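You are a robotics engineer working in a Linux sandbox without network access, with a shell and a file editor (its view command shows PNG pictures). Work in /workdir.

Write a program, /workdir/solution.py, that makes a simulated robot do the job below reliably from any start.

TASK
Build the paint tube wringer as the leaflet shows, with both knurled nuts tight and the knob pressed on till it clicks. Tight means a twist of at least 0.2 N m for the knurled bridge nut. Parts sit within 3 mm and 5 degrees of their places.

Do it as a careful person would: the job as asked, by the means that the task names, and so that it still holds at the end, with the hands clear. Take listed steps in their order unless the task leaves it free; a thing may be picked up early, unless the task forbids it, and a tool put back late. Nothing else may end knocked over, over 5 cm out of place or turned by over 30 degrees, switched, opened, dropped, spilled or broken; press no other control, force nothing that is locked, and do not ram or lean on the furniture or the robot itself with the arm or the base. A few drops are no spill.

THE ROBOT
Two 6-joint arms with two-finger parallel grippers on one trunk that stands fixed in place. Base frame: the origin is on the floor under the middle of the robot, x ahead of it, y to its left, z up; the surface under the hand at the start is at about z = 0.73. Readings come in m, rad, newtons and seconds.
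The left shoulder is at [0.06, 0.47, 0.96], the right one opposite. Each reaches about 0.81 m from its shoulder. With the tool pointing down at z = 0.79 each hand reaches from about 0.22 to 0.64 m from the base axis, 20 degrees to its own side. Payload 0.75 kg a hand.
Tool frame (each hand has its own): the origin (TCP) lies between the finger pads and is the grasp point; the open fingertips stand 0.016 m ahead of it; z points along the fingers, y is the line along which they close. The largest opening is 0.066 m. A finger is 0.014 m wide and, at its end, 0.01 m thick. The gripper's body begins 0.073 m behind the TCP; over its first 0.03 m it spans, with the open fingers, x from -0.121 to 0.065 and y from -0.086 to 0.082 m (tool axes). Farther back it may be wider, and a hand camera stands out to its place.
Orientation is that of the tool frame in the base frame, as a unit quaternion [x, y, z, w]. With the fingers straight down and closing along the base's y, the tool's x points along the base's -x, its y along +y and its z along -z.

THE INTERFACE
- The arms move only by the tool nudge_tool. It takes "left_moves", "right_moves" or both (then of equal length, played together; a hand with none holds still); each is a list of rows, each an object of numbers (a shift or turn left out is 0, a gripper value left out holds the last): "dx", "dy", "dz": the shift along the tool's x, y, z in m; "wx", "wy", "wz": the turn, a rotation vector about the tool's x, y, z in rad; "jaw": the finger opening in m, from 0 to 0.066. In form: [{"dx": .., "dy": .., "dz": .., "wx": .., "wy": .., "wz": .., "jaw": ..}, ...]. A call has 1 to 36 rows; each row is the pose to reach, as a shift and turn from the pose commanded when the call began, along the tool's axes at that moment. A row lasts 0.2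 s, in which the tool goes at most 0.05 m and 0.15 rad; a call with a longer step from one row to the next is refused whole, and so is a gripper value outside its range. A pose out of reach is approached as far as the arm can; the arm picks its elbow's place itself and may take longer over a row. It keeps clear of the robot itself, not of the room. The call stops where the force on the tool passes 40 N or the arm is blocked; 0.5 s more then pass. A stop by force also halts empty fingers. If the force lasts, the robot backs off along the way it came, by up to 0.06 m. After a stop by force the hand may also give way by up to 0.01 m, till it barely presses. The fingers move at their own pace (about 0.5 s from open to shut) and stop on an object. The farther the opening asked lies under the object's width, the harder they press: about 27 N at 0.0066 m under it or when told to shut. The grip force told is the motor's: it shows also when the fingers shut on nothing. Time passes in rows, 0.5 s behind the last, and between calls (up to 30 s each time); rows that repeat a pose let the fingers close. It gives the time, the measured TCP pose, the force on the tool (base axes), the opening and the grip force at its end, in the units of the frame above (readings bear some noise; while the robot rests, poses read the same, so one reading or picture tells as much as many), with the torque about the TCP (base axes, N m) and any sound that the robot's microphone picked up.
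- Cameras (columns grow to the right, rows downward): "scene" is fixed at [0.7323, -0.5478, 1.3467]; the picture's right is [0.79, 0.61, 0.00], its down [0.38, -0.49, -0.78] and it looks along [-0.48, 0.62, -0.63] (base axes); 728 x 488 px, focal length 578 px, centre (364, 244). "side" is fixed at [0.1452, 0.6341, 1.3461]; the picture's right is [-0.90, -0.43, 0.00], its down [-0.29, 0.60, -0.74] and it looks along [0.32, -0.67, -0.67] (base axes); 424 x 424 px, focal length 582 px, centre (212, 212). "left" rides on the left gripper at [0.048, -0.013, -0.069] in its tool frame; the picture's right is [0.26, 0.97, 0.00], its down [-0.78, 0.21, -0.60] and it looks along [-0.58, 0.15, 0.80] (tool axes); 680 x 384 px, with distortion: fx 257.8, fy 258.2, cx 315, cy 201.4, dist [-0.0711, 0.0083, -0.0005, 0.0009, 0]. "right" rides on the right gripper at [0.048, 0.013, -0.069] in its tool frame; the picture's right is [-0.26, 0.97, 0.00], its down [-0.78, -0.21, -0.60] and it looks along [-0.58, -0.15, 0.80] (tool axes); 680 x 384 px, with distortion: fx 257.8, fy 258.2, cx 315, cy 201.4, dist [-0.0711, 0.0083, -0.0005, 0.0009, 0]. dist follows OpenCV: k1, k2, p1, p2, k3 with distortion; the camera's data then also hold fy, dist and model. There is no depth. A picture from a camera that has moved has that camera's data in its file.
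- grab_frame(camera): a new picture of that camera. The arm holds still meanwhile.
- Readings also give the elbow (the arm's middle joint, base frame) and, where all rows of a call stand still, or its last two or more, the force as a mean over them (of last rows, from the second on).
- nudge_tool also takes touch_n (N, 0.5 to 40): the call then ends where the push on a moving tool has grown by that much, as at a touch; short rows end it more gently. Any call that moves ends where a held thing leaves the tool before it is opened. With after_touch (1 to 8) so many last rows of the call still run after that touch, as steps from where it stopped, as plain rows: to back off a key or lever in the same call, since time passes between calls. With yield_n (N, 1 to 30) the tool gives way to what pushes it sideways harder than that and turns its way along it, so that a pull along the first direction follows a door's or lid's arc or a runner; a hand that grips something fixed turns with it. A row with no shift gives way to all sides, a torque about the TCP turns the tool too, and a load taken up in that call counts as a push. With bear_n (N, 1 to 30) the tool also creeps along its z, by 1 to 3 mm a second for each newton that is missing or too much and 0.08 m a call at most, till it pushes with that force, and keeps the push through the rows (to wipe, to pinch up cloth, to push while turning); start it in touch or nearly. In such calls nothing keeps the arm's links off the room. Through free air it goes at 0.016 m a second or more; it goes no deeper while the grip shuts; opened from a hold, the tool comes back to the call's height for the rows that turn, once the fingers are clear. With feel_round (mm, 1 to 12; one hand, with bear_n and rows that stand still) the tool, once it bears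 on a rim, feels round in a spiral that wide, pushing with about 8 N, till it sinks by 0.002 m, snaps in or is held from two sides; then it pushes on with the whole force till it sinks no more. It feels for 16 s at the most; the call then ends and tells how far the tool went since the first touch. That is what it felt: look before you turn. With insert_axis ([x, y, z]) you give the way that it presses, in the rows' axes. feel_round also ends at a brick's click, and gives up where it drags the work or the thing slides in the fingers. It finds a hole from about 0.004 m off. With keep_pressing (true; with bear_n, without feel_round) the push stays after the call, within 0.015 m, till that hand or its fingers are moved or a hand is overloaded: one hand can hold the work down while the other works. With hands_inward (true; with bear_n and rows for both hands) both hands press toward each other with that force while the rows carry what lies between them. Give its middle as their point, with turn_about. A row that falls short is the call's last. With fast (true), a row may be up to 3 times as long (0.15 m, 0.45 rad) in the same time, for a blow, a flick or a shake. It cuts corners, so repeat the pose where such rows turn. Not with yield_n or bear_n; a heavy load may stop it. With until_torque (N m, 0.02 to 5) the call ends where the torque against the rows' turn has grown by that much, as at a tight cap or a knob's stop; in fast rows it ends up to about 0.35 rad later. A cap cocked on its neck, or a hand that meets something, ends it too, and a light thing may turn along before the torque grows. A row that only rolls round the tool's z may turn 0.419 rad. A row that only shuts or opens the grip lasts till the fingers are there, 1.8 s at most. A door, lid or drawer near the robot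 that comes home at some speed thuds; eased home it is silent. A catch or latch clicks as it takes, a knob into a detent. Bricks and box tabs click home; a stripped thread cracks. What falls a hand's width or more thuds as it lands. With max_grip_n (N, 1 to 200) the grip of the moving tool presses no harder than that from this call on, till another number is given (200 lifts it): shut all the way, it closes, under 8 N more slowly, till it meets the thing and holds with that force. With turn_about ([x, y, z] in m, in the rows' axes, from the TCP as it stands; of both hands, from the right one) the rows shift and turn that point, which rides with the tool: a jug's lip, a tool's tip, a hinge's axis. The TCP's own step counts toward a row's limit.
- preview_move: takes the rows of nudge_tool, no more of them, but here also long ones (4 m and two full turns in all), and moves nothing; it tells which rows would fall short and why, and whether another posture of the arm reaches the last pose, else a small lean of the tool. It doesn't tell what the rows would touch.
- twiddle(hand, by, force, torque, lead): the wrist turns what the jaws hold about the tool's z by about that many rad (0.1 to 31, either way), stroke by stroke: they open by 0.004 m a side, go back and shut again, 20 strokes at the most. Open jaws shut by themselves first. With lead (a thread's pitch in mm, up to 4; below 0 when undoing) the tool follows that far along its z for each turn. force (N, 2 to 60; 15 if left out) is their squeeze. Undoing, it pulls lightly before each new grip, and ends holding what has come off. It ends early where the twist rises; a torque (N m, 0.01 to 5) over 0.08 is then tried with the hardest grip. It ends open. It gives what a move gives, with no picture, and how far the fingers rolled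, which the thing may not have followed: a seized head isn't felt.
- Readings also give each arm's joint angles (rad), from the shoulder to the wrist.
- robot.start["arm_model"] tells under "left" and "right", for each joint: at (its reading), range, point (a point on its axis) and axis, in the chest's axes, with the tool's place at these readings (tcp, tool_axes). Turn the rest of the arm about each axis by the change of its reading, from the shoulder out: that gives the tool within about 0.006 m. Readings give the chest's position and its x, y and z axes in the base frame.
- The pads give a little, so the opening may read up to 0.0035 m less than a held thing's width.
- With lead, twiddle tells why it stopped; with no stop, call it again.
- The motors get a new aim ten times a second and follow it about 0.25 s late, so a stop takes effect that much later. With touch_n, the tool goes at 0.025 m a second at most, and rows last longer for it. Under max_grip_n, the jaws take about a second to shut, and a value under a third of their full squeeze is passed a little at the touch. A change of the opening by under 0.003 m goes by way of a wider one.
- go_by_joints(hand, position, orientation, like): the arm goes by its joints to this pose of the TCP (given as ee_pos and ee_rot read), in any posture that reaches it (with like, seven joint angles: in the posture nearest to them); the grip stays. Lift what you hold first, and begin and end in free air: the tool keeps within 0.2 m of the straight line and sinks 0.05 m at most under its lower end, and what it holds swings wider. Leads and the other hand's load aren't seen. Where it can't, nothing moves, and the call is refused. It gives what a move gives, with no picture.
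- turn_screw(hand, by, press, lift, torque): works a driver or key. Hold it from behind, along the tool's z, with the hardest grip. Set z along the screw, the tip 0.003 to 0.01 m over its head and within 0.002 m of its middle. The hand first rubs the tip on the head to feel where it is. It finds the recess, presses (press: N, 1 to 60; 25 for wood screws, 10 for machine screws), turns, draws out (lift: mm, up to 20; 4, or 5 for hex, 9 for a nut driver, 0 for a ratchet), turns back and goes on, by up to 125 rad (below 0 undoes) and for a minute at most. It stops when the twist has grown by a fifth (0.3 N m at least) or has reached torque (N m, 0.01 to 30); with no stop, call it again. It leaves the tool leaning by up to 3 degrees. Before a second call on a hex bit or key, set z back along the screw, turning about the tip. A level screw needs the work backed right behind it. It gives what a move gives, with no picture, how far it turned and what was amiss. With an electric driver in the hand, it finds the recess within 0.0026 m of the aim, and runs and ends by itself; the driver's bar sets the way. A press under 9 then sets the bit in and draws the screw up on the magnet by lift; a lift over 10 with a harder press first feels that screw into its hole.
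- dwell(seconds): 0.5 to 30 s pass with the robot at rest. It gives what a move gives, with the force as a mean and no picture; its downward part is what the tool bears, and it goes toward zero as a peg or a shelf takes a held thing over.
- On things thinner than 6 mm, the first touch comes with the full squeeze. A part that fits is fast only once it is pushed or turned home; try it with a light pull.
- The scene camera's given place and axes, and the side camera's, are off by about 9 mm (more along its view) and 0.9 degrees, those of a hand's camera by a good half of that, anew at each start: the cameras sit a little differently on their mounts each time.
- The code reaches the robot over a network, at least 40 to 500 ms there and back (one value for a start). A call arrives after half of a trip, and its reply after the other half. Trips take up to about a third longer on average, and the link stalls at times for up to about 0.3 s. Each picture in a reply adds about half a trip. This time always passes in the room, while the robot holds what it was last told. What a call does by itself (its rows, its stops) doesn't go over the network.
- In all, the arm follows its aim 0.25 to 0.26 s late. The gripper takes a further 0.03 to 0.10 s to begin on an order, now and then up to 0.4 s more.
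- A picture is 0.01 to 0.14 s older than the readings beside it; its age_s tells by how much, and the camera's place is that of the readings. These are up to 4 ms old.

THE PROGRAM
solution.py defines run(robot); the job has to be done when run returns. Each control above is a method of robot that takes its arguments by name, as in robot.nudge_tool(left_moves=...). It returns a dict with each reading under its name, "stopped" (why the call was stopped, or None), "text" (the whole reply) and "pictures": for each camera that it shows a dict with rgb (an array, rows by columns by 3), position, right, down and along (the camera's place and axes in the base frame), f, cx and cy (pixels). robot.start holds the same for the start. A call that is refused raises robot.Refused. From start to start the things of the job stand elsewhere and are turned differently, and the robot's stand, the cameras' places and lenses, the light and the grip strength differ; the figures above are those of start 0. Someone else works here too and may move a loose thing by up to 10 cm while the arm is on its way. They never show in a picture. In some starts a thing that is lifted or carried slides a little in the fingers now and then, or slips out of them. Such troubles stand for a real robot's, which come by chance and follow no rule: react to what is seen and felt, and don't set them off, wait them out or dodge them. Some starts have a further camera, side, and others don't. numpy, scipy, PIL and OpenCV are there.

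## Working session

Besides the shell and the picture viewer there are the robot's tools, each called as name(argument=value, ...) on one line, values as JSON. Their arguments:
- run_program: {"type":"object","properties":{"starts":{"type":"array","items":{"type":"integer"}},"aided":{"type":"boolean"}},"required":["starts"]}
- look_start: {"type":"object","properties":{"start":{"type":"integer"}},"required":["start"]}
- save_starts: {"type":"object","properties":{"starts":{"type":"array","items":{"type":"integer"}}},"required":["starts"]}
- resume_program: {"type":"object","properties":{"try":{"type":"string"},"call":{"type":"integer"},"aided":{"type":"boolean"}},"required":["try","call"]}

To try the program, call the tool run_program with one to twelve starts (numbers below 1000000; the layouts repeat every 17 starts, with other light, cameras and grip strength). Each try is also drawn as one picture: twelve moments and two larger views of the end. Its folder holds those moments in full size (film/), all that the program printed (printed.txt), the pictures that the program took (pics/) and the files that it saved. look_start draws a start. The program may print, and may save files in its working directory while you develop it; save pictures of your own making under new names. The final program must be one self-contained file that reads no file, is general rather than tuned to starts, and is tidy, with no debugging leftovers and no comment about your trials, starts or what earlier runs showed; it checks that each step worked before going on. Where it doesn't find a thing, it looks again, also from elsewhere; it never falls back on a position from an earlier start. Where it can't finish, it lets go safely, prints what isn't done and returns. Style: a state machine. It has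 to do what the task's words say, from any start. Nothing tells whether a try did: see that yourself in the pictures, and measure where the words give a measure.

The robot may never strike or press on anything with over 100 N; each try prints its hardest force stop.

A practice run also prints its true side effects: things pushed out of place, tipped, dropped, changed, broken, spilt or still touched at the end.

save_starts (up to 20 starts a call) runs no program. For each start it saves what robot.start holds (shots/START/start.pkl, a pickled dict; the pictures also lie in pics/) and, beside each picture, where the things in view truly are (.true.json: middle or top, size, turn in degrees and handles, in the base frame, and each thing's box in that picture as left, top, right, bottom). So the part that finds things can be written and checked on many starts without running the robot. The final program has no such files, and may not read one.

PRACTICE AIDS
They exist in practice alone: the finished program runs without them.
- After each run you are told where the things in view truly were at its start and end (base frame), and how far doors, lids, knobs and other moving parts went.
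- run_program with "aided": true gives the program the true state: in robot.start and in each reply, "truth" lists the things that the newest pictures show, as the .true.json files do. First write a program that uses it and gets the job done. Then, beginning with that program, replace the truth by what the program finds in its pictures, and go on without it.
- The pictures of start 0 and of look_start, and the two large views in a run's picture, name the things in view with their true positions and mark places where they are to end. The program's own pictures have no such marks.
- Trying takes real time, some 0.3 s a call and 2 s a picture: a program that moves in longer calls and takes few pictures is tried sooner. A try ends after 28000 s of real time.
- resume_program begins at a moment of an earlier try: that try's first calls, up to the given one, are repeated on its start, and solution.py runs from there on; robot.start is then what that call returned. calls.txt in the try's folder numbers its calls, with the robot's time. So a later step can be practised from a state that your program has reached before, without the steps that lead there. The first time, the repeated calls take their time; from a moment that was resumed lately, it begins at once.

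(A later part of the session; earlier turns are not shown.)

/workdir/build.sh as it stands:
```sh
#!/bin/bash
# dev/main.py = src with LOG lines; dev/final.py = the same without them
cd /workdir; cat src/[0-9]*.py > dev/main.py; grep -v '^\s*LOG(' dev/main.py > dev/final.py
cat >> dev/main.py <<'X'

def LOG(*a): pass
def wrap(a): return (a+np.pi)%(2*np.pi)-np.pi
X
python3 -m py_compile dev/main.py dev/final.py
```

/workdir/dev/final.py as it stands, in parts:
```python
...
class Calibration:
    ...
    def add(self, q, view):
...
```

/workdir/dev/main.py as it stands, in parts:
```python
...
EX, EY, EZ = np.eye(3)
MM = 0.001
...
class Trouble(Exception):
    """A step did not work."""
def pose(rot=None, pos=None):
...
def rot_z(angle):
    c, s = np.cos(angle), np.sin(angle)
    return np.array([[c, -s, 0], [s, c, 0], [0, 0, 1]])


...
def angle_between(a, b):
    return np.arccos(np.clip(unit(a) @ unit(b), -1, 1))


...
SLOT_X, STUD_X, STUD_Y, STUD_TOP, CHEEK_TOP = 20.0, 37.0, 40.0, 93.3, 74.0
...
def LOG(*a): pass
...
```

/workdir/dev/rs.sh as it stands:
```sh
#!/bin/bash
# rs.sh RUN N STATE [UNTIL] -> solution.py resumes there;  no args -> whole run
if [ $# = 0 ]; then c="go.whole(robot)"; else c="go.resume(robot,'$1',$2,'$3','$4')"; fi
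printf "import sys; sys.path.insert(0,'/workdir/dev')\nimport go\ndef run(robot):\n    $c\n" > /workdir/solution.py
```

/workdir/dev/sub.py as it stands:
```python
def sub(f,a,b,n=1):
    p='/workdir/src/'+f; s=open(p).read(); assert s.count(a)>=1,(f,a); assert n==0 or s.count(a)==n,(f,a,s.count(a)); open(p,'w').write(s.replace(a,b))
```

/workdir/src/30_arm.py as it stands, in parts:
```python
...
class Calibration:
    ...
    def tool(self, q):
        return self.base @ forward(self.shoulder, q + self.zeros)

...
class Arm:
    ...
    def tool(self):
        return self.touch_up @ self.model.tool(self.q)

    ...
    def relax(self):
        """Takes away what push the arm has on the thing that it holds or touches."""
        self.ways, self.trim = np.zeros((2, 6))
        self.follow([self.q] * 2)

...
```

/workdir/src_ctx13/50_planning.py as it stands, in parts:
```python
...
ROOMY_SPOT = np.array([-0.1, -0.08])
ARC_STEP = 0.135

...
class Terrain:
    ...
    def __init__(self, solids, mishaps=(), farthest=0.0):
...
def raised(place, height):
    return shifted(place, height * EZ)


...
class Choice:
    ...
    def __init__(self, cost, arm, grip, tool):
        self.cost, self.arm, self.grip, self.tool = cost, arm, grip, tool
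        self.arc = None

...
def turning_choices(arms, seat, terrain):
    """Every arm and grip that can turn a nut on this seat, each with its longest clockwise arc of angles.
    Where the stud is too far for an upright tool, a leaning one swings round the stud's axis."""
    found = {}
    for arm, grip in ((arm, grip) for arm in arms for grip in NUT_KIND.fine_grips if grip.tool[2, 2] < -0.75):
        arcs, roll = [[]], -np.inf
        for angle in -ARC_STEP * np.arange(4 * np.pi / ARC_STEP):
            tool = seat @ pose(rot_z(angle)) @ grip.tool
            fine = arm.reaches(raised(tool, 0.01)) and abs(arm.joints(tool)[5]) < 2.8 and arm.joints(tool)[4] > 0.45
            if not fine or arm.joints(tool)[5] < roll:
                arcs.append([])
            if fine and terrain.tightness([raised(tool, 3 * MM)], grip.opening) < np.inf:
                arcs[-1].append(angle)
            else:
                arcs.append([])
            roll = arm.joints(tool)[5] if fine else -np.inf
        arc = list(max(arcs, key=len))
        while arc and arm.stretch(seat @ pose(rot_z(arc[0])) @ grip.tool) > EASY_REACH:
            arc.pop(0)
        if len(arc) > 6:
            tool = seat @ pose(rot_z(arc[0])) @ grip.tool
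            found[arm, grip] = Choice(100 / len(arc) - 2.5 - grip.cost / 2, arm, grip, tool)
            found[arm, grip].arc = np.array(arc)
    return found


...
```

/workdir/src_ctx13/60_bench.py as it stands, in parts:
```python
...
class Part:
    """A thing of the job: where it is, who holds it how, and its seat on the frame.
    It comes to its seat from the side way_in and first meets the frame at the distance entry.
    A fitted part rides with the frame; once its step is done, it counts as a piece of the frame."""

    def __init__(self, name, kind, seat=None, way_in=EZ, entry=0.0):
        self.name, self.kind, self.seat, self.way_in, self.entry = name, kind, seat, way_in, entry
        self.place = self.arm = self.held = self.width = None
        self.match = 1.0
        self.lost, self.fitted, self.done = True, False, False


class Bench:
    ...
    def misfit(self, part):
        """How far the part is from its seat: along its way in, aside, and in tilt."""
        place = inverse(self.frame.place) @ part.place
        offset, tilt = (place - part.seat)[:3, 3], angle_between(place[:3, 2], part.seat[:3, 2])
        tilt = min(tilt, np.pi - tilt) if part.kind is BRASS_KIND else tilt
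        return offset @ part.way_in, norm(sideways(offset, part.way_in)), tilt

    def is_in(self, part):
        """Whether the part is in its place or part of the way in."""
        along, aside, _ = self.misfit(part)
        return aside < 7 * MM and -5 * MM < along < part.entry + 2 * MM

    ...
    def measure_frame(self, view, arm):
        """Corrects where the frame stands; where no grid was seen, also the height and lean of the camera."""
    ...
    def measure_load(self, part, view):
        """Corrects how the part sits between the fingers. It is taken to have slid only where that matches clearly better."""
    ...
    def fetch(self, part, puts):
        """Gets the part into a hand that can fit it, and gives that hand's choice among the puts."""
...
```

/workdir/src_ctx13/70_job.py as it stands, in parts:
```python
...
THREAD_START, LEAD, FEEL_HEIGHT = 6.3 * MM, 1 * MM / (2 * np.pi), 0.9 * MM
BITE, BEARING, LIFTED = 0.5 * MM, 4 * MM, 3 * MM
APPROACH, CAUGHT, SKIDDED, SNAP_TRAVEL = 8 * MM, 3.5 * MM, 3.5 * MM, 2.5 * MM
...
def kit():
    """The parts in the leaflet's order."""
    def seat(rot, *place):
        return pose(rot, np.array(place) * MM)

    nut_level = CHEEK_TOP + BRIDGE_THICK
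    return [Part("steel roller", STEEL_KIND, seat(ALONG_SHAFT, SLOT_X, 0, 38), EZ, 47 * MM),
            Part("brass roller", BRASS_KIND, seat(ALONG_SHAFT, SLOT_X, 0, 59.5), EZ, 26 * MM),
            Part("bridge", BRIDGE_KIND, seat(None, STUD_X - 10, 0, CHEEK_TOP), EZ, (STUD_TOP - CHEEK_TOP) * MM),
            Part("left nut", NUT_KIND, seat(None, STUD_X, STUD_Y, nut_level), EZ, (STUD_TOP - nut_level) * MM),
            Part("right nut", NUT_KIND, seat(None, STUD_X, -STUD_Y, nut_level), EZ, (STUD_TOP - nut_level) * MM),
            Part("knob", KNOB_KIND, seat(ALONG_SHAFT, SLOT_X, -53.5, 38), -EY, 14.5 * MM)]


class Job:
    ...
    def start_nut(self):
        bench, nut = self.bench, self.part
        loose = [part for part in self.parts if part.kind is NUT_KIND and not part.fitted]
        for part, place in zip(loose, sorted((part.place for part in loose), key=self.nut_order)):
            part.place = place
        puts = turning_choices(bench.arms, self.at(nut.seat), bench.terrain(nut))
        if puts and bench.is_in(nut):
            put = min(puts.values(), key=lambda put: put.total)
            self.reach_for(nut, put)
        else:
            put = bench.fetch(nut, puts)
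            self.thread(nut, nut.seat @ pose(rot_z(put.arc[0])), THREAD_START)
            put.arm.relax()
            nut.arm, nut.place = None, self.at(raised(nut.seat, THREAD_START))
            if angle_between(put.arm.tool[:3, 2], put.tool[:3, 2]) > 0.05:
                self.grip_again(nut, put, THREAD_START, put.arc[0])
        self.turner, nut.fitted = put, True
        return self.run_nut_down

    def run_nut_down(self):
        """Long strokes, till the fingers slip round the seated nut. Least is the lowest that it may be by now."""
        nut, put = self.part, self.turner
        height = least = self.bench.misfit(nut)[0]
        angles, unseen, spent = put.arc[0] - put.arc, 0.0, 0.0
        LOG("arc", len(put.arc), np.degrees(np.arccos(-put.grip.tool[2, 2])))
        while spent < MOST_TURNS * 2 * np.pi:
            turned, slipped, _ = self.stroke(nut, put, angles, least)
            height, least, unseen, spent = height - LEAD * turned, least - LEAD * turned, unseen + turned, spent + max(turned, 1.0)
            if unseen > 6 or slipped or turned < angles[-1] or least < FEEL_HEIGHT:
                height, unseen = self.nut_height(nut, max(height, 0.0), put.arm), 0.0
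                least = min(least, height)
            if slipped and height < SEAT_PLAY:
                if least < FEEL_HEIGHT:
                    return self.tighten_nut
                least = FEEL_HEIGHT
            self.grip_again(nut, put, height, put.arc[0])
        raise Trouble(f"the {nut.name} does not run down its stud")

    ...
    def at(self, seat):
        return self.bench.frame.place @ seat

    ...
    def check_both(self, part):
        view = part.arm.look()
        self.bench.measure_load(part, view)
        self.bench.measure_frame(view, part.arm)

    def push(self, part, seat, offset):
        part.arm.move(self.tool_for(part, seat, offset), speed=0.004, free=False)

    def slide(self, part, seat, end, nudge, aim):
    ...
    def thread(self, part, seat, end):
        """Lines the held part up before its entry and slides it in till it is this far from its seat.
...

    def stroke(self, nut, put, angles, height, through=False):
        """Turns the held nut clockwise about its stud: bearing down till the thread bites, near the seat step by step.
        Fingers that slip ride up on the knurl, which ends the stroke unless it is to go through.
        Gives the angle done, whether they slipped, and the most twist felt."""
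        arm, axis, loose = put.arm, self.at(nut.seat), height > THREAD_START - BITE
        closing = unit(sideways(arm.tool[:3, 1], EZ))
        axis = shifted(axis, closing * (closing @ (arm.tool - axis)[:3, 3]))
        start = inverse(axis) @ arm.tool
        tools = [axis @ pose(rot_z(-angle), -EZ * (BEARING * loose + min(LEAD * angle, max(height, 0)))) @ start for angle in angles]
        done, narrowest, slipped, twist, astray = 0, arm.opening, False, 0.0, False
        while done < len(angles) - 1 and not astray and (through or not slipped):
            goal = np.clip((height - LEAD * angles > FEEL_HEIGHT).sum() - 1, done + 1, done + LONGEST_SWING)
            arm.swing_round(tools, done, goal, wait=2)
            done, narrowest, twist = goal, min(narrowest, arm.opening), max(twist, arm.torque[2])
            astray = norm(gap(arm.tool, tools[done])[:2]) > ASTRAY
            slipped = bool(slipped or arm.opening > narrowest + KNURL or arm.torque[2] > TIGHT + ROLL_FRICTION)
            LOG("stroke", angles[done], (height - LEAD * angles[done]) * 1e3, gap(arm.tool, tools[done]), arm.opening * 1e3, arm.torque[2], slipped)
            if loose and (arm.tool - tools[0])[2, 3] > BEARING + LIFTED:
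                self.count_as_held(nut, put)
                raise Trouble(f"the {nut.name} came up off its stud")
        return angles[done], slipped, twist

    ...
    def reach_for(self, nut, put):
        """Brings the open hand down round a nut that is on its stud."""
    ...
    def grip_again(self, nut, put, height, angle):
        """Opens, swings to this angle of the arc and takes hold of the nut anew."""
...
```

View /workdir/v/a.png

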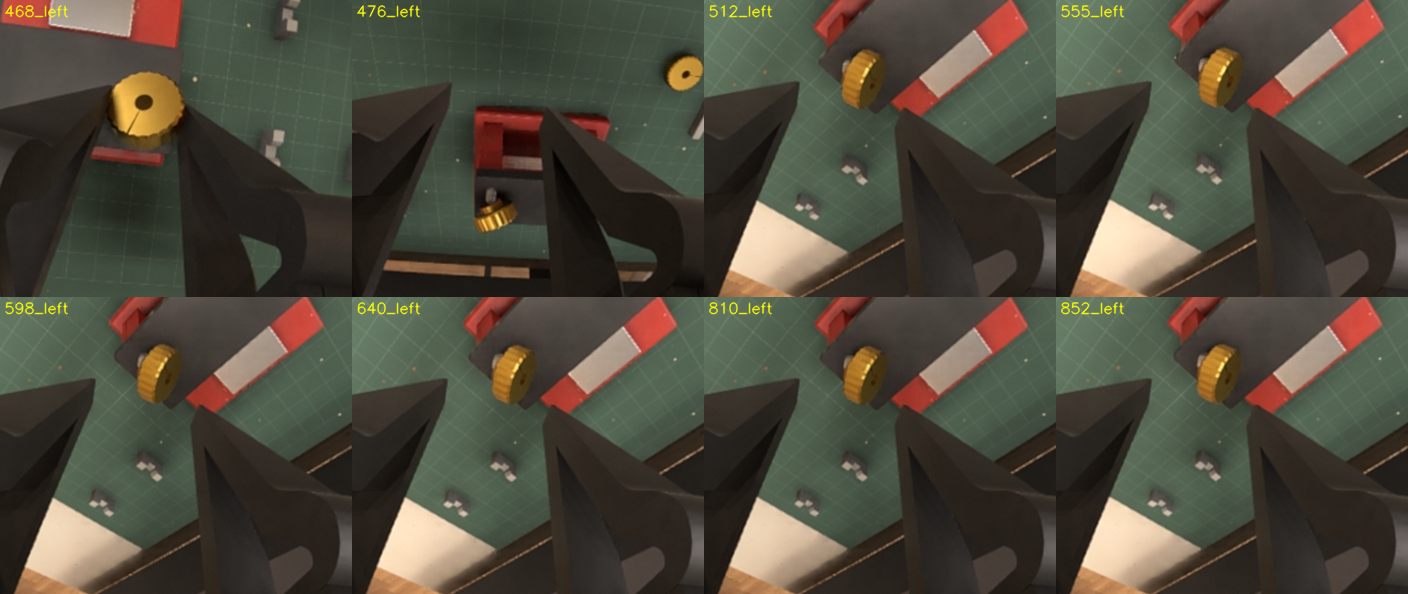

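```bash
cd /workdir/dev; export PYTHONPATH=.:$PYTHONPATH; cat > /tmp/e.py <<'E'
from sub import sub
sub('70_job.py','''        if puts and bench.is_in(nut):
            put = min(puts.values(), key=lambda put: put.total)
            self.reach_for(nut, put)
        else:
            put = bench.fetch(nut, puts)
            self.thread(nut, nut.seat @ pose(rot_z(put.arc[0])), THREAD_START)
            put.arm.relax()
            nut.arm, nut.place = None, self.at(raised(nut.seat, THREAD_START))
            if angle_between(put.arm.tool[:3, 2], put.tool[:3, 2]) > 0.05:
                self.grip_again(nut, put, THREAD_START, put.arc[0])
        self.turner, nut.fitted = put, True
        return self.run_nut_down
''','''        if puts and self.is_on_stud(nut, nut.entry):
            self.turner = min(puts.values(), key=lambda put: put.total)
            self.reach_for(nut, self.turner)
            return self.run_nut_down
        self.turner = bench.fetch(nut, puts)
        self.thread(nut, nut.seat @ pose(rot_z(self.turner.arc[0])), THREAD_START)
        return self.catch_thread

    def catch_thread(self):
        """The first stroke, a short one if the hand leans otherwise than planned. The nut is not let go unless it is well on its stud."""
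        nut, put = self.part, self.turner
        put.arm.relax()
        arc = put.arc if angle_between(put.arm.tool[:3, 2], put.tool[:3, 2]) < 0.05 else put.arc[:SHORTEST_ARC]
        turned, _, _ = self.stroke(nut, put, arc[0] - arc, THREAD_START)
        self.check_both(nut)
        LOG("caught", *np.array(self.bench.misfit(nut)) * [1e3, 1e3, 57.3])
        if not self.is_on_stud(nut, THREAD_START + PERCHED):
            raise Trouble(f"the {nut.name} does not take its thread")
        height = THREAD_START - LEAD * turned
        nut.arm, nut.place = None, self.at(raised(nut.seat, height))
        self.grip_again(nut, put, height, put.arc[0])
        return self.run_nut_down
''')
sub('70_job.py','''        nut, put = self.part, self.turner
        height = least = self.bench.misfit(nut)[0]
''','''        nut, put = self.part, self.turner
        nut.fitted = True
        height = least = self.bench.misfit(nut)[0]
''')
sub('70_job.py','BITE, BEARING, LIFTED = 0.5 * MM, 4 * MM, 3 * MM','BITE, BEARING, LIFTED, PERCHED = 0.5 * MM, 4 * MM, 3 * MM, 1.4 * MM')
sub('70_job.py','''    def stroke(self, nut, put, angles, height, through=False):
''','''    def is_on_stud(self, nut, highest):
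        along, aside, tilt = self.bench.misfit(nut)
        return -5 * MM < along < highest and aside < SKIDDED and tilt < 0.25

    def stroke(self, nut, put, angles, height, through=False):
''')
sub('70_job.py','''        self.bench.measure_load(part, view)
        self.bench.measure_frame(view, part.arm)
''','''        self.bench.measure_load(part, view)
        self.bench.measure_frame(view, part.arm)
        if part.match < part.least_match:
            part.least_match *= 0.85
            raise Trouble(f"it is not clear how the {part.name} sits in the fingers")
''')
sub('50_planning.py','ARC_STEP = 0.135','ARC_STEP, SHORTEST_ARC = 0.135, 7')
sub('50_planning.py','if len(arc) > 6:','if len(arc) >= SHORTEST_ARC:')
sub('60_bench.py','''    It comes to its seat from the side way_in and first meets the frame at the distance entry.
''','''    It comes to its seat from the side way_in and first meets the frame at the distance entry.
    It is only put in while its picture in the fingers matches better than least_match.
''')
sub('60_bench.py','''    def __init__(self, name, kind, seat=None, way_in=EZ, entry=0.0):''','''    def __init__(self, name, kind, seat=None, way_in=EZ, entry=0.0, least_match=0.0):''')
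sub('60_bench.py','''        self.match = 1.0
''','''        self.match, self.least_match = 1.0, least_match
''')
sub('70_job.py','EZ, 47 * MM),','EZ, 47 * MM, 0.38),')
sub('70_job.py','EZ, 26 * MM),','EZ, 26 * MM, 0.38),')
sub('70_job.py','(STUD_TOP - CHEEK_TOP) * MM),','(STUD_TOP - CHEEK_TOP) * MM, 0.38),')
sub('70_job.py','(STUD_TOP - nut_level) * MM),','(STUD_TOP - nut_level) * MM, 0.46),',2)
sub('70_job.py','-EY, 14.5 * MM)]','-EY, 14.5 * MM, 0.2)]')
E
python3 /tmp/e.py; cd ..; ./build.sh; grep -n "load bridge" runs/050_start84/log.txt runs/045_start93/log.txt | cut -c1-140; grep -n "load knob" runs/045_start100/log.txt runs/044_start112/log.txt runs/049_start163/log.txt | cut -c1-140; grep -n "stage\|def " dev/*.py | grep -i stage | head
```

```text
runs/050_start84/log.txt:52:148 load bridge [2.8 -0.5 12.3|1.3 -11.3 -0.5] 0.178 0.323 0.0467
runs/050_start84/log.txt:84:202 load bridge [0.0 -0.2 -0.1|0.8 -0.2 0.0] 0.769 0.772 0.0458
runs/050_start84/log.txt:87:204 load bridge [0.1 0.2 -0.6|-1.1 0.5 0.1] 0.642 0.647 0.0458
runs/050_start84/log.txt:93:220 load bridge [-0.0 0.2 -0.4|-0.5 -0.1 -0.1] 0.617 0.617 0.0457
runs/050_start84/log.txt:94:223 load bridge [-0.3 0.2 0.8|-1.6 0.4 -0.3] 0.724 0.732 0.0458
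runs/050_start84/log.txt:125:243 load bridge [0.1 -0.0 0.1|-0.5 0.7 -0.1] 0.669 0.671 0.0458
runs/045_start93/log.txt:21:85 load bridge [-0.2 -0.5 0.1|0.5 -0.2 0.3] 0.698 0.708 0.0453
runs/045_start93/log.txt:24:88 load bridge [-0.2 -0.0 0.2|0.1 -0.0 0.1] 0.662 0.661 0.0453
runs/045_start93/log.txt:30:104 load bridge [0.7 0.3 0.5|0.0 0.4 -0.0] 0.66 0.68 0.0084
runs/045_start93/log.txt:33:107 load bridge [-0.6 -0.1 0.3|-0.1 -0.3 -0.3] 0.485 0.486 0.0084
runs/045_start93/log.txt:69:159 load bridge [-0.2 -0.2 1.3|0.5 -0.1 -0.1] 0.348 0.349 0.0086
runs/045_start93/log.txt:72:161 load bridge [0.6 0.4 -0.3|-0.2 0.0 -0.1] 0.454 0.506 0.0085
runs/045_start93/log.txt:81:183 load bridge [-0.3 0.3 -0.5|-0.8 0.2 0.0] 0.724 0.728 0.0457
runs/045_start93/log.txt:82:186 load bridge [0.1 0.2 0.4|-1.8 0.2 0.4] 0.816 0.825 0.0455
runs/045_start93/log.txt:114:206 load bridge [0.3 0.0 0.3|-0.9 0.6 0.2] 0.763 0.763 0.0454
runs/045_start100/log.txt:33:86 load knob [-0.1 0.1 -0.8|0.0 -0.1 -0.1] 0.223 0.226 0.0363
runs/045_start100/log.txt:36:89 load knob [-0.0 -0.0 0.1|0.1 0.3 -0.0] 0.508 0.511 0.0363
runs/045_start100/log.txt:149:256 load knob [-0.8 -0.1 0.3|0.1 -0.2 -0.1] 0.493 0.497 0.0382
runs/045_start100/log.txt:150:259 load knob [-0.1 -0.1 -0.0|0.3 -0.1 -0.1] 0.432 0.443 0.0382
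runs/045_start100/log.txt:152:262 load knob [-0.2 -0.1 -0.2|0.2 -0.2 -0.0] 0.519 0.524 0.0382
runs/045_start100/log.txt:185:285 load knob [0.0 -0.0 -0.0|0.2 -0.1 -0.0] 0.548 0.558 0.0382
runs/044_start112/log.txt:508:611 load knob [-0.8 -0.1 0.7|0.0 -0.1 -0.0] 0.255 0.256 0.0369
runs/044_start112/log.txt:509:614 load knob [0.0 -0.0 0.0|-0.1 0.0 -0.1] 0.404 0.409 0.0369
runs/044_start112/log.txt:511:617 load knob [0.3 -0.2 0.1|0.3 0.2 0.0] 0.488 0.506 0.037
runs/044_start112/log.txt:533:629 load knob [0.1 -0.1 -0.0|0.2 0.2 0.1] 0.503 0.517 0.037
runs/049_start163/log.txt:510:611 load knob [-1.1 -0.4 0.9|0.8 -0.2 -0.0] 0.233 0.261 0.0368
runs/049_start163/log.txt:511:614 load knob [2.2 -0.1 -1.7|0.7 1.5 -0.0] 0.391 0.443 0.0368
runs/049_start163/log.txt:513:617 load knob [-0.9 0.2 -0.4|-1.0 -0.4 -0.0] 0.483 0.53 0.0368
runs/049_start163/log.txt:541:635 load knob [-0.1 0.3 0.1|-0.5 -0.4 -0.2] 0.497 0.531 0.0368
dev/gut.py:1:# stages a nut in the gap between mat and leaflet, then lets the program find and fetch it
dev/gut.py:5:def stage(b,nut,spots):
dev/gut.py:22:            b.let_go(nut); print('staged at',xy); return True
dev/gut.py:28:            if not stage(b,nut,spots): print('not staged'); continue
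dev/gut.py:29:            job.recover(); nut=max(b.parts[3:5],key=lambda p:p.place[0,3]); print('found',H.fmt(nut.place)); H.save(robot,job,'staged')
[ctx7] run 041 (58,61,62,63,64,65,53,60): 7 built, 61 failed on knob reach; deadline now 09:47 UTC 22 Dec
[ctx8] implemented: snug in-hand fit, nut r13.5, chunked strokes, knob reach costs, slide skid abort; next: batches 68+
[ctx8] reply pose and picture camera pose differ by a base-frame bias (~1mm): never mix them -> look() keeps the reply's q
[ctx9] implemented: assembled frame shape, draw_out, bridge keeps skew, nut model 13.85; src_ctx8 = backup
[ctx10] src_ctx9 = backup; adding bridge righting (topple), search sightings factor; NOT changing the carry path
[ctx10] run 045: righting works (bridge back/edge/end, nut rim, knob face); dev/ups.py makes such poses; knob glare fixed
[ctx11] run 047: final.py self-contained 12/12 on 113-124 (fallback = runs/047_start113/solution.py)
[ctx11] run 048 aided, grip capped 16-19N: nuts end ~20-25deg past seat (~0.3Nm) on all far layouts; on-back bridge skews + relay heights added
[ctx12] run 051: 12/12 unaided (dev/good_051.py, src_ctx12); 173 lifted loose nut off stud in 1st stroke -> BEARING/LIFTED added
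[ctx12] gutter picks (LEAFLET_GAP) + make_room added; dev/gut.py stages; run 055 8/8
```

```bash
cd /workdir; cp solution.py dev/good_056.py; dev/rs.sh; cat solution.py
```

```text
import sys; sys.path.insert(0,'/workdir/dev')
import go
def run(robot):
    go.whole(robot)
```

run_program(starts=[186,195,1038,149], aided=true)

```text
start 186: the program ran to its end; ended at 1200 s after 667 calls; force stops 0; side effects: none; picture: runs/059_start186/film.png
truly, at the start (base frame, m): steel drive roller middle [0.379, 0.293, 0.753], turned 0.0 degrees; brass roller middle [0.479, 0.305, 0.753], turned 0.0 degrees; black bridge middle [0.476, -0.146, 0.742], turned -86.0 degrees; knurled bridge nut middle [0.564, 0.186, 0.745], turned 178.0 degrees; knurled bridge nut middle [0.331, 0.088, 0.745], turned 36.0 degrees; cream knob middle [0.314, 0.251, 0.749], turned 142.0 degrees; wringer frame middle [0.442, 0.13, 0.784], turned -90.0 degrees; wringer work mat middle [0.44, 0.13, 0.743], turned -90.0 degrees
truly, at the end (base frame, m): steel drive roller middle [0.459, 0.118, 0.776], turned -1.0 degrees; brass roller middle [0.459, 0.129, 0.797], turned -1.0 degrees; black bridge middle [0.466, 0.129, 0.812], turned -91.0 degrees; knurled bridge nut middle [0.477, 0.169, 0.828], turned 105.0 degrees; knurled bridge nut middle [0.476, 0.089, 0.828], turned 164.0 degrees; cream knob middle [0.458, 0.064, 0.776], turned -1.0 degrees; wringer frame middle [0.442, 0.129, 0.784], turned -91.0 degrees; wringer work mat middle [0.44, 0.13, 0.743], turned -90.0 degrees
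The left nut is tight, at a twist of 0.41 N m.
The right nut is tight, at a twist of 0.39 N m.
The wringer is built.
calls 667 t 1200.4 real 1244 cpu 156 MB 306

start 195: the program ran to its end; ended at 1221 s after 661 calls; force stops 0; side effects: none; picture: runs/059_start195/film.png
truly, at the start (base frame, m): steel drive roller middle [0.28, 0.293, 0.753], turned 0.0 degrees; brass roller middle [0.38, 0.305, 0.753], turned 0.0 degrees; black bridge middle [0.434, -0.037, 0.748], turned -172.0 degrees; knurled bridge nut middle [0.447, 0.026, 0.745], turned -90.0 degrees; knurled bridge nut middle [0.339, 0.033, 0.745], turned -81.0 degrees; cream knob middle [0.412, -0.101, 0.749], turned -175.0 degrees; wringer frame middle [0.343, 0.13, 0.784], turned -90.0 degrees; wringer work mat middle [0.34, 0.13, 0.743], turned -90.0 degrees; wringer leaflet middle [0.658, 0.078, 0.863], turned -100.0 degrees
truly, at the end (base frame, m): steel drive roller middle [0.362, 0.118, 0.776], turned -1.0 degrees; brass roller middle [0.363, 0.129, 0.797], turned -1.0 degrees; black bridge middle [0.37, 0.128, 0.812], turned -91.0 degrees; knurled bridge nut middle [0.379, 0.088, 0.828], turned 83.0 degrees; knurled bridge nut middle [0.38, 0.168, 0.828], turned 125.0 degrees; cream knob middle [0.362, 0.064, 0.776], turned -1.0 degrees; wringer frame middle [0.345, 0.129, 0.784], turned -91.0 degrees; wringer work mat middle [0.341, 0.129, 0.743], turned -90.0 degrees
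The left nut is tight, at a twist of 0.43 N m.
The right nut is tight, at a twist of 0.38 N m.
The wringer is built.
calls 661 t 1220.6 real 1258 cpu 108 MB 301

start 1038: the program ran to its end; ended at 1401 s after 784 calls; force stops 0; side effects: none; picture: runs/059_start1038/film.png
truly, at the start (base frame, m): steel drive roller middle [0.38, 0.193, 0.753], turned 0.0 degrees; brass roller middle [0.48, 0.205, 0.753], turned 0.0 degrees; black bridge middle [0.439, -0.191, 0.745], turned 120.0 degrees; knurled bridge nut middle [0.325, -0.029, 0.745], turned 34.0 degrees; knurled bridge nut middle [0.561, -0.05, 0.745], turned -42.0 degrees; cream knob middle [0.543, 0.115, 0.749], turned 130.0 degrees; wringer frame middle [0.443, 0.03, 0.784], turned -90.0 degrees; wringer work mat middle [0.44, 0.03, 0.743], turned -90.0 degrees; wringer leaflet middle [0.73, 0.141, 0.863], turned -89.0 degrees
truly, at the end (base frame, m): steel drive roller middle [0.461, 0.014, 0.776], turned -1.0 degrees; brass roller middle [0.462, 0.026, 0.797], turned -2.0 degrees; black bridge middle [0.469, 0.024, 0.812], turned -92.0 degrees; knurled bridge nut middle [0.48, 0.064, 0.828], turned 68.0 degrees; knurled bridge nut middle [0.477, -0.016, 0.828], turned -60.0 degrees; cream knob middle [0.46, -0.04, 0.776], turned -1.0 degrees
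The left nut is tight, at a twist of 0.44 N m.
The right nut is tight, at a twist of 0.32 N m.
The wringer is built.
calls 784 t 1400.7 real 1413 cpu 133 MB 307

start 149: the program ran to its end; ended at 1342 s after 636 calls; force stops 0; side effects: none; picture: runs/059_start149/film.png
truly, at the start (base frame, m): steel drive roller middle [0.33, 0.243, 0.753], turned 0.0 degrees; brass roller middle [0.43, 0.255, 0.753], turned 0.0 degrees; black bridge middle [0.486, -0.179, 0.743], turned 178.0 degrees; knurled bridge nut middle [0.375, -0.178, 0.745], turned -135.0 degrees; knurled bridge nut middle [0.53, 0.004, 0.745], turned 105.0 degrees; cream knob middle [0.323, -0.112, 0.749], turned -116.0 degrees; wringer frame middle [0.393, 0.08, 0.784], turned -90.0 degrees; wringer work mat middle [0.39, 0.08, 0.743], turned -90.0 degrees; wringer leaflet middle [0.709, 0.126, 0.863], turned -80.0 degrees
truly, at the end (base frame, m): steel drive roller middle [0.408, 0.068, 0.776], turned -1.0 degrees; brass roller middle [0.408, 0.079, 0.797], turned -1.0 degrees; black bridge middle [0.415, 0.078, 0.812], turned -91.0 degrees; knurled bridge nut middle [0.425, 0.038, 0.828], turned 11.0 degrees; knurled bridge nut middle [0.426, 0.118, 0.828], turned 17.0 degrees; cream knob middle [0.407, 0.014, 0.776], turned -1.0 degrees; wringer frame middle [0.391, 0.079, 0.784], turned -91.0 degrees
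The left nut is tight, at a twist of 0.46 N m.
The right nut is tight, at a twist of 0.36 N m.
The wringer is built.
calls 636 t 1342.3 real 1308 cpu 165 MB 308
```

```bash
cd /workdir; grep -H "caught\|TROUBLE\|threaded" runs/059*/log.txt | cut -c6-110 | grep -B1 "caught\|TROUBLE" | grep -v "^--"; grep -H "found" runs/059_start186/log.txt runs/059_start1038/log.txt | cut -c6-120; for s in 186 1038; do grep -E " load | seated " runs/059_start$s/log.txt | awk '{printf "%s ", $2=="load" ? $(NF-1) : "S" $NF}'; echo; done
```

```text
059_start1038/log.txt:239 threaded [-0.46 -0.193 6.33] 0.461
059_start1038/log.txt:243 caught 5.68 0.356 0.537
059_start1038/log.txt:438 threaded [0.0097 0.124 6.21] 0.261
059_start1038/log.txt:442 caught 6.03 0.271 0.518
059_start149/log.txt:254 threaded [0.304 0.0433 6.25] 0.717
059_start149/log.txt:259 caught 5.97 0.729 0.618
059_start149/log.txt:450 threaded [-0.0472 -0.592 6.76] 0.472
059_start149/log.txt:455 caught 6.12 0.53 0.37
059_start186/log.txt:250 threaded [-0.0178 -0.209 6.7] 0.375
059_start186/log.txt:255 caught 5.88 0.32 0.621
059_start186/log.txt:429 threaded [-0.475 -0.506 6.48] 0.598
059_start186/log.txt:434 caught 5.71 0.326 0.565
059_start195/log.txt:248 threaded [-0.232 -0.294 7.24] 0.445
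059_start195/log.txt:251 caught 4.59 0.627 0.482
059_start195/log.txt:471 threaded [-0.25 -0.373 6.69] 0.547
059_start195/log.txt:476 caught 5.74 0.104 0.772
059_start186/log.txt:76 found frame <-0.1,0.3,-0.0 y0 t0> 0.613
059_start186/log.txt:76 found steel roller <-60.3,174.9,14.6 y0 t90> 0.69
059_start186/log.txt:76 found brass roller <40.0,175.5,13.0 y0 t88> 0.698
059_start186/log.txt:76 found bridge <35.7,-275.9,2.9 y5 t13> 0.729
059_start186/log.txt:76 found left nut <124.1,56.3,-0.0 y-0 t0> 0.773
059_start186/log.txt:76 found right nut <-108.9,-41.9,-0.0 y-0 t0> 0.702
059_start186/log.txt:76 found knob <-126.0,121.2,0.0 y-0 t0> 0.667
059_start1038/log.txt:76 found frame <-0.0,0.3,-0.0 y0 t0> 0.63
059_start1038/log.txt:76 found steel roller <-60.3,174.8,14.6 y0 t90> 0.678
059_start1038/log.txt:76 found brass roller <39.8,175.0,14.4 y0 t89> 0.703
059_start1038/log.txt:76 found bridge <-0.8,-220.5,6.6 y-150 t16> 0.715
059_start1038/log.txt:76 found left nut <121.1,-79.7,-0.0 y-0 t0> 0.727
059_start1038/log.txt:76 found right nut <-114.8,-58.8,-0.0 y-0 t0> 0.698
059_start1038/log.txt:76 found knob <103.3,85.1,0.0 y0 t0> 0.691
059_start1038/log.txt:210 found left nut <-135.8,20.0,-0.0 y0 t0> 0.704
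0.631 0.651 0.647 S0.663 0.665 0.628 0.601 S0.515 0.843 0.715 0.69 0.809 0.737 S0.7 0.71 0.653 0.664 0.693 S0.679 0.704 0.76 0.792 0.77 0.787 0.8 S0.674 0.424 0.448 0.471 0.441 0.526 0.521 S0.569 
0.623 0.61 0.765 S0.748 0.608 0.536 0.559 S0.566 0.809 0.824 0.749 S0.704 0.783 0.797 0.747 0.779 S0.715 0.743 0.714 0.796 0.789 S0.72 0.509 0.457 0.504 0.499 0.481 0.486 S0.57 
```

```bash
cd /workdir; ./build.sh; cp dev/final.py solution.py; grep -c LOG solution.py; python3 - <<'E'
import ast,re
s=open('/workdir/solution.py').read(); t=ast.parse(s)
names=set()
for n in ast.walk(t):
    if isinstance(n,(ast.FunctionDef,ast.ClassDef)): names.add(n.name)
for n in t.body:
    if isinstance(n,ast.Assign):
        for x in ast.walk(n.targets[0]):
            if isinstance(x,ast.Name): names.add(x.id)
print([n for n in names if len(re.findall(r'\b'+n+r'\b',s))<2], len(s.splitlines()), max(map(len,s.splitlines())))
E
sed -n 1,25p solution.py
```

```text
0
[] 2091 155
"""Builds the paint tube wringer: rollers, bridge, two nuts, knob.

All places are kept in the work mat's frame: the origin is the middle of the mat's top face, x points away
from the robot, y to its left, z up. The mat's printed grid tells where a hand camera truly is; from that
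each arm is calibrated, and the parts are measured by fitting their shapes to the edges in the pictures.
"""
from contextlib import suppress
from functools import cached_property, partial
from itertools import chain, product

import cv2
import numpy as np
from scipy.optimize import least_squares
from scipy.spatial import ConvexHull
from scipy.spatial.transform import Rotation

# ---------------------------------------------------------------------------------------------- geometry

EX, EY, EZ = np.eye(3)
MM = 0.001
DOWN = np.diag([-1.0, 1.0, -1.0])


class Trouble(Exception):
    """A step did not work."""
```

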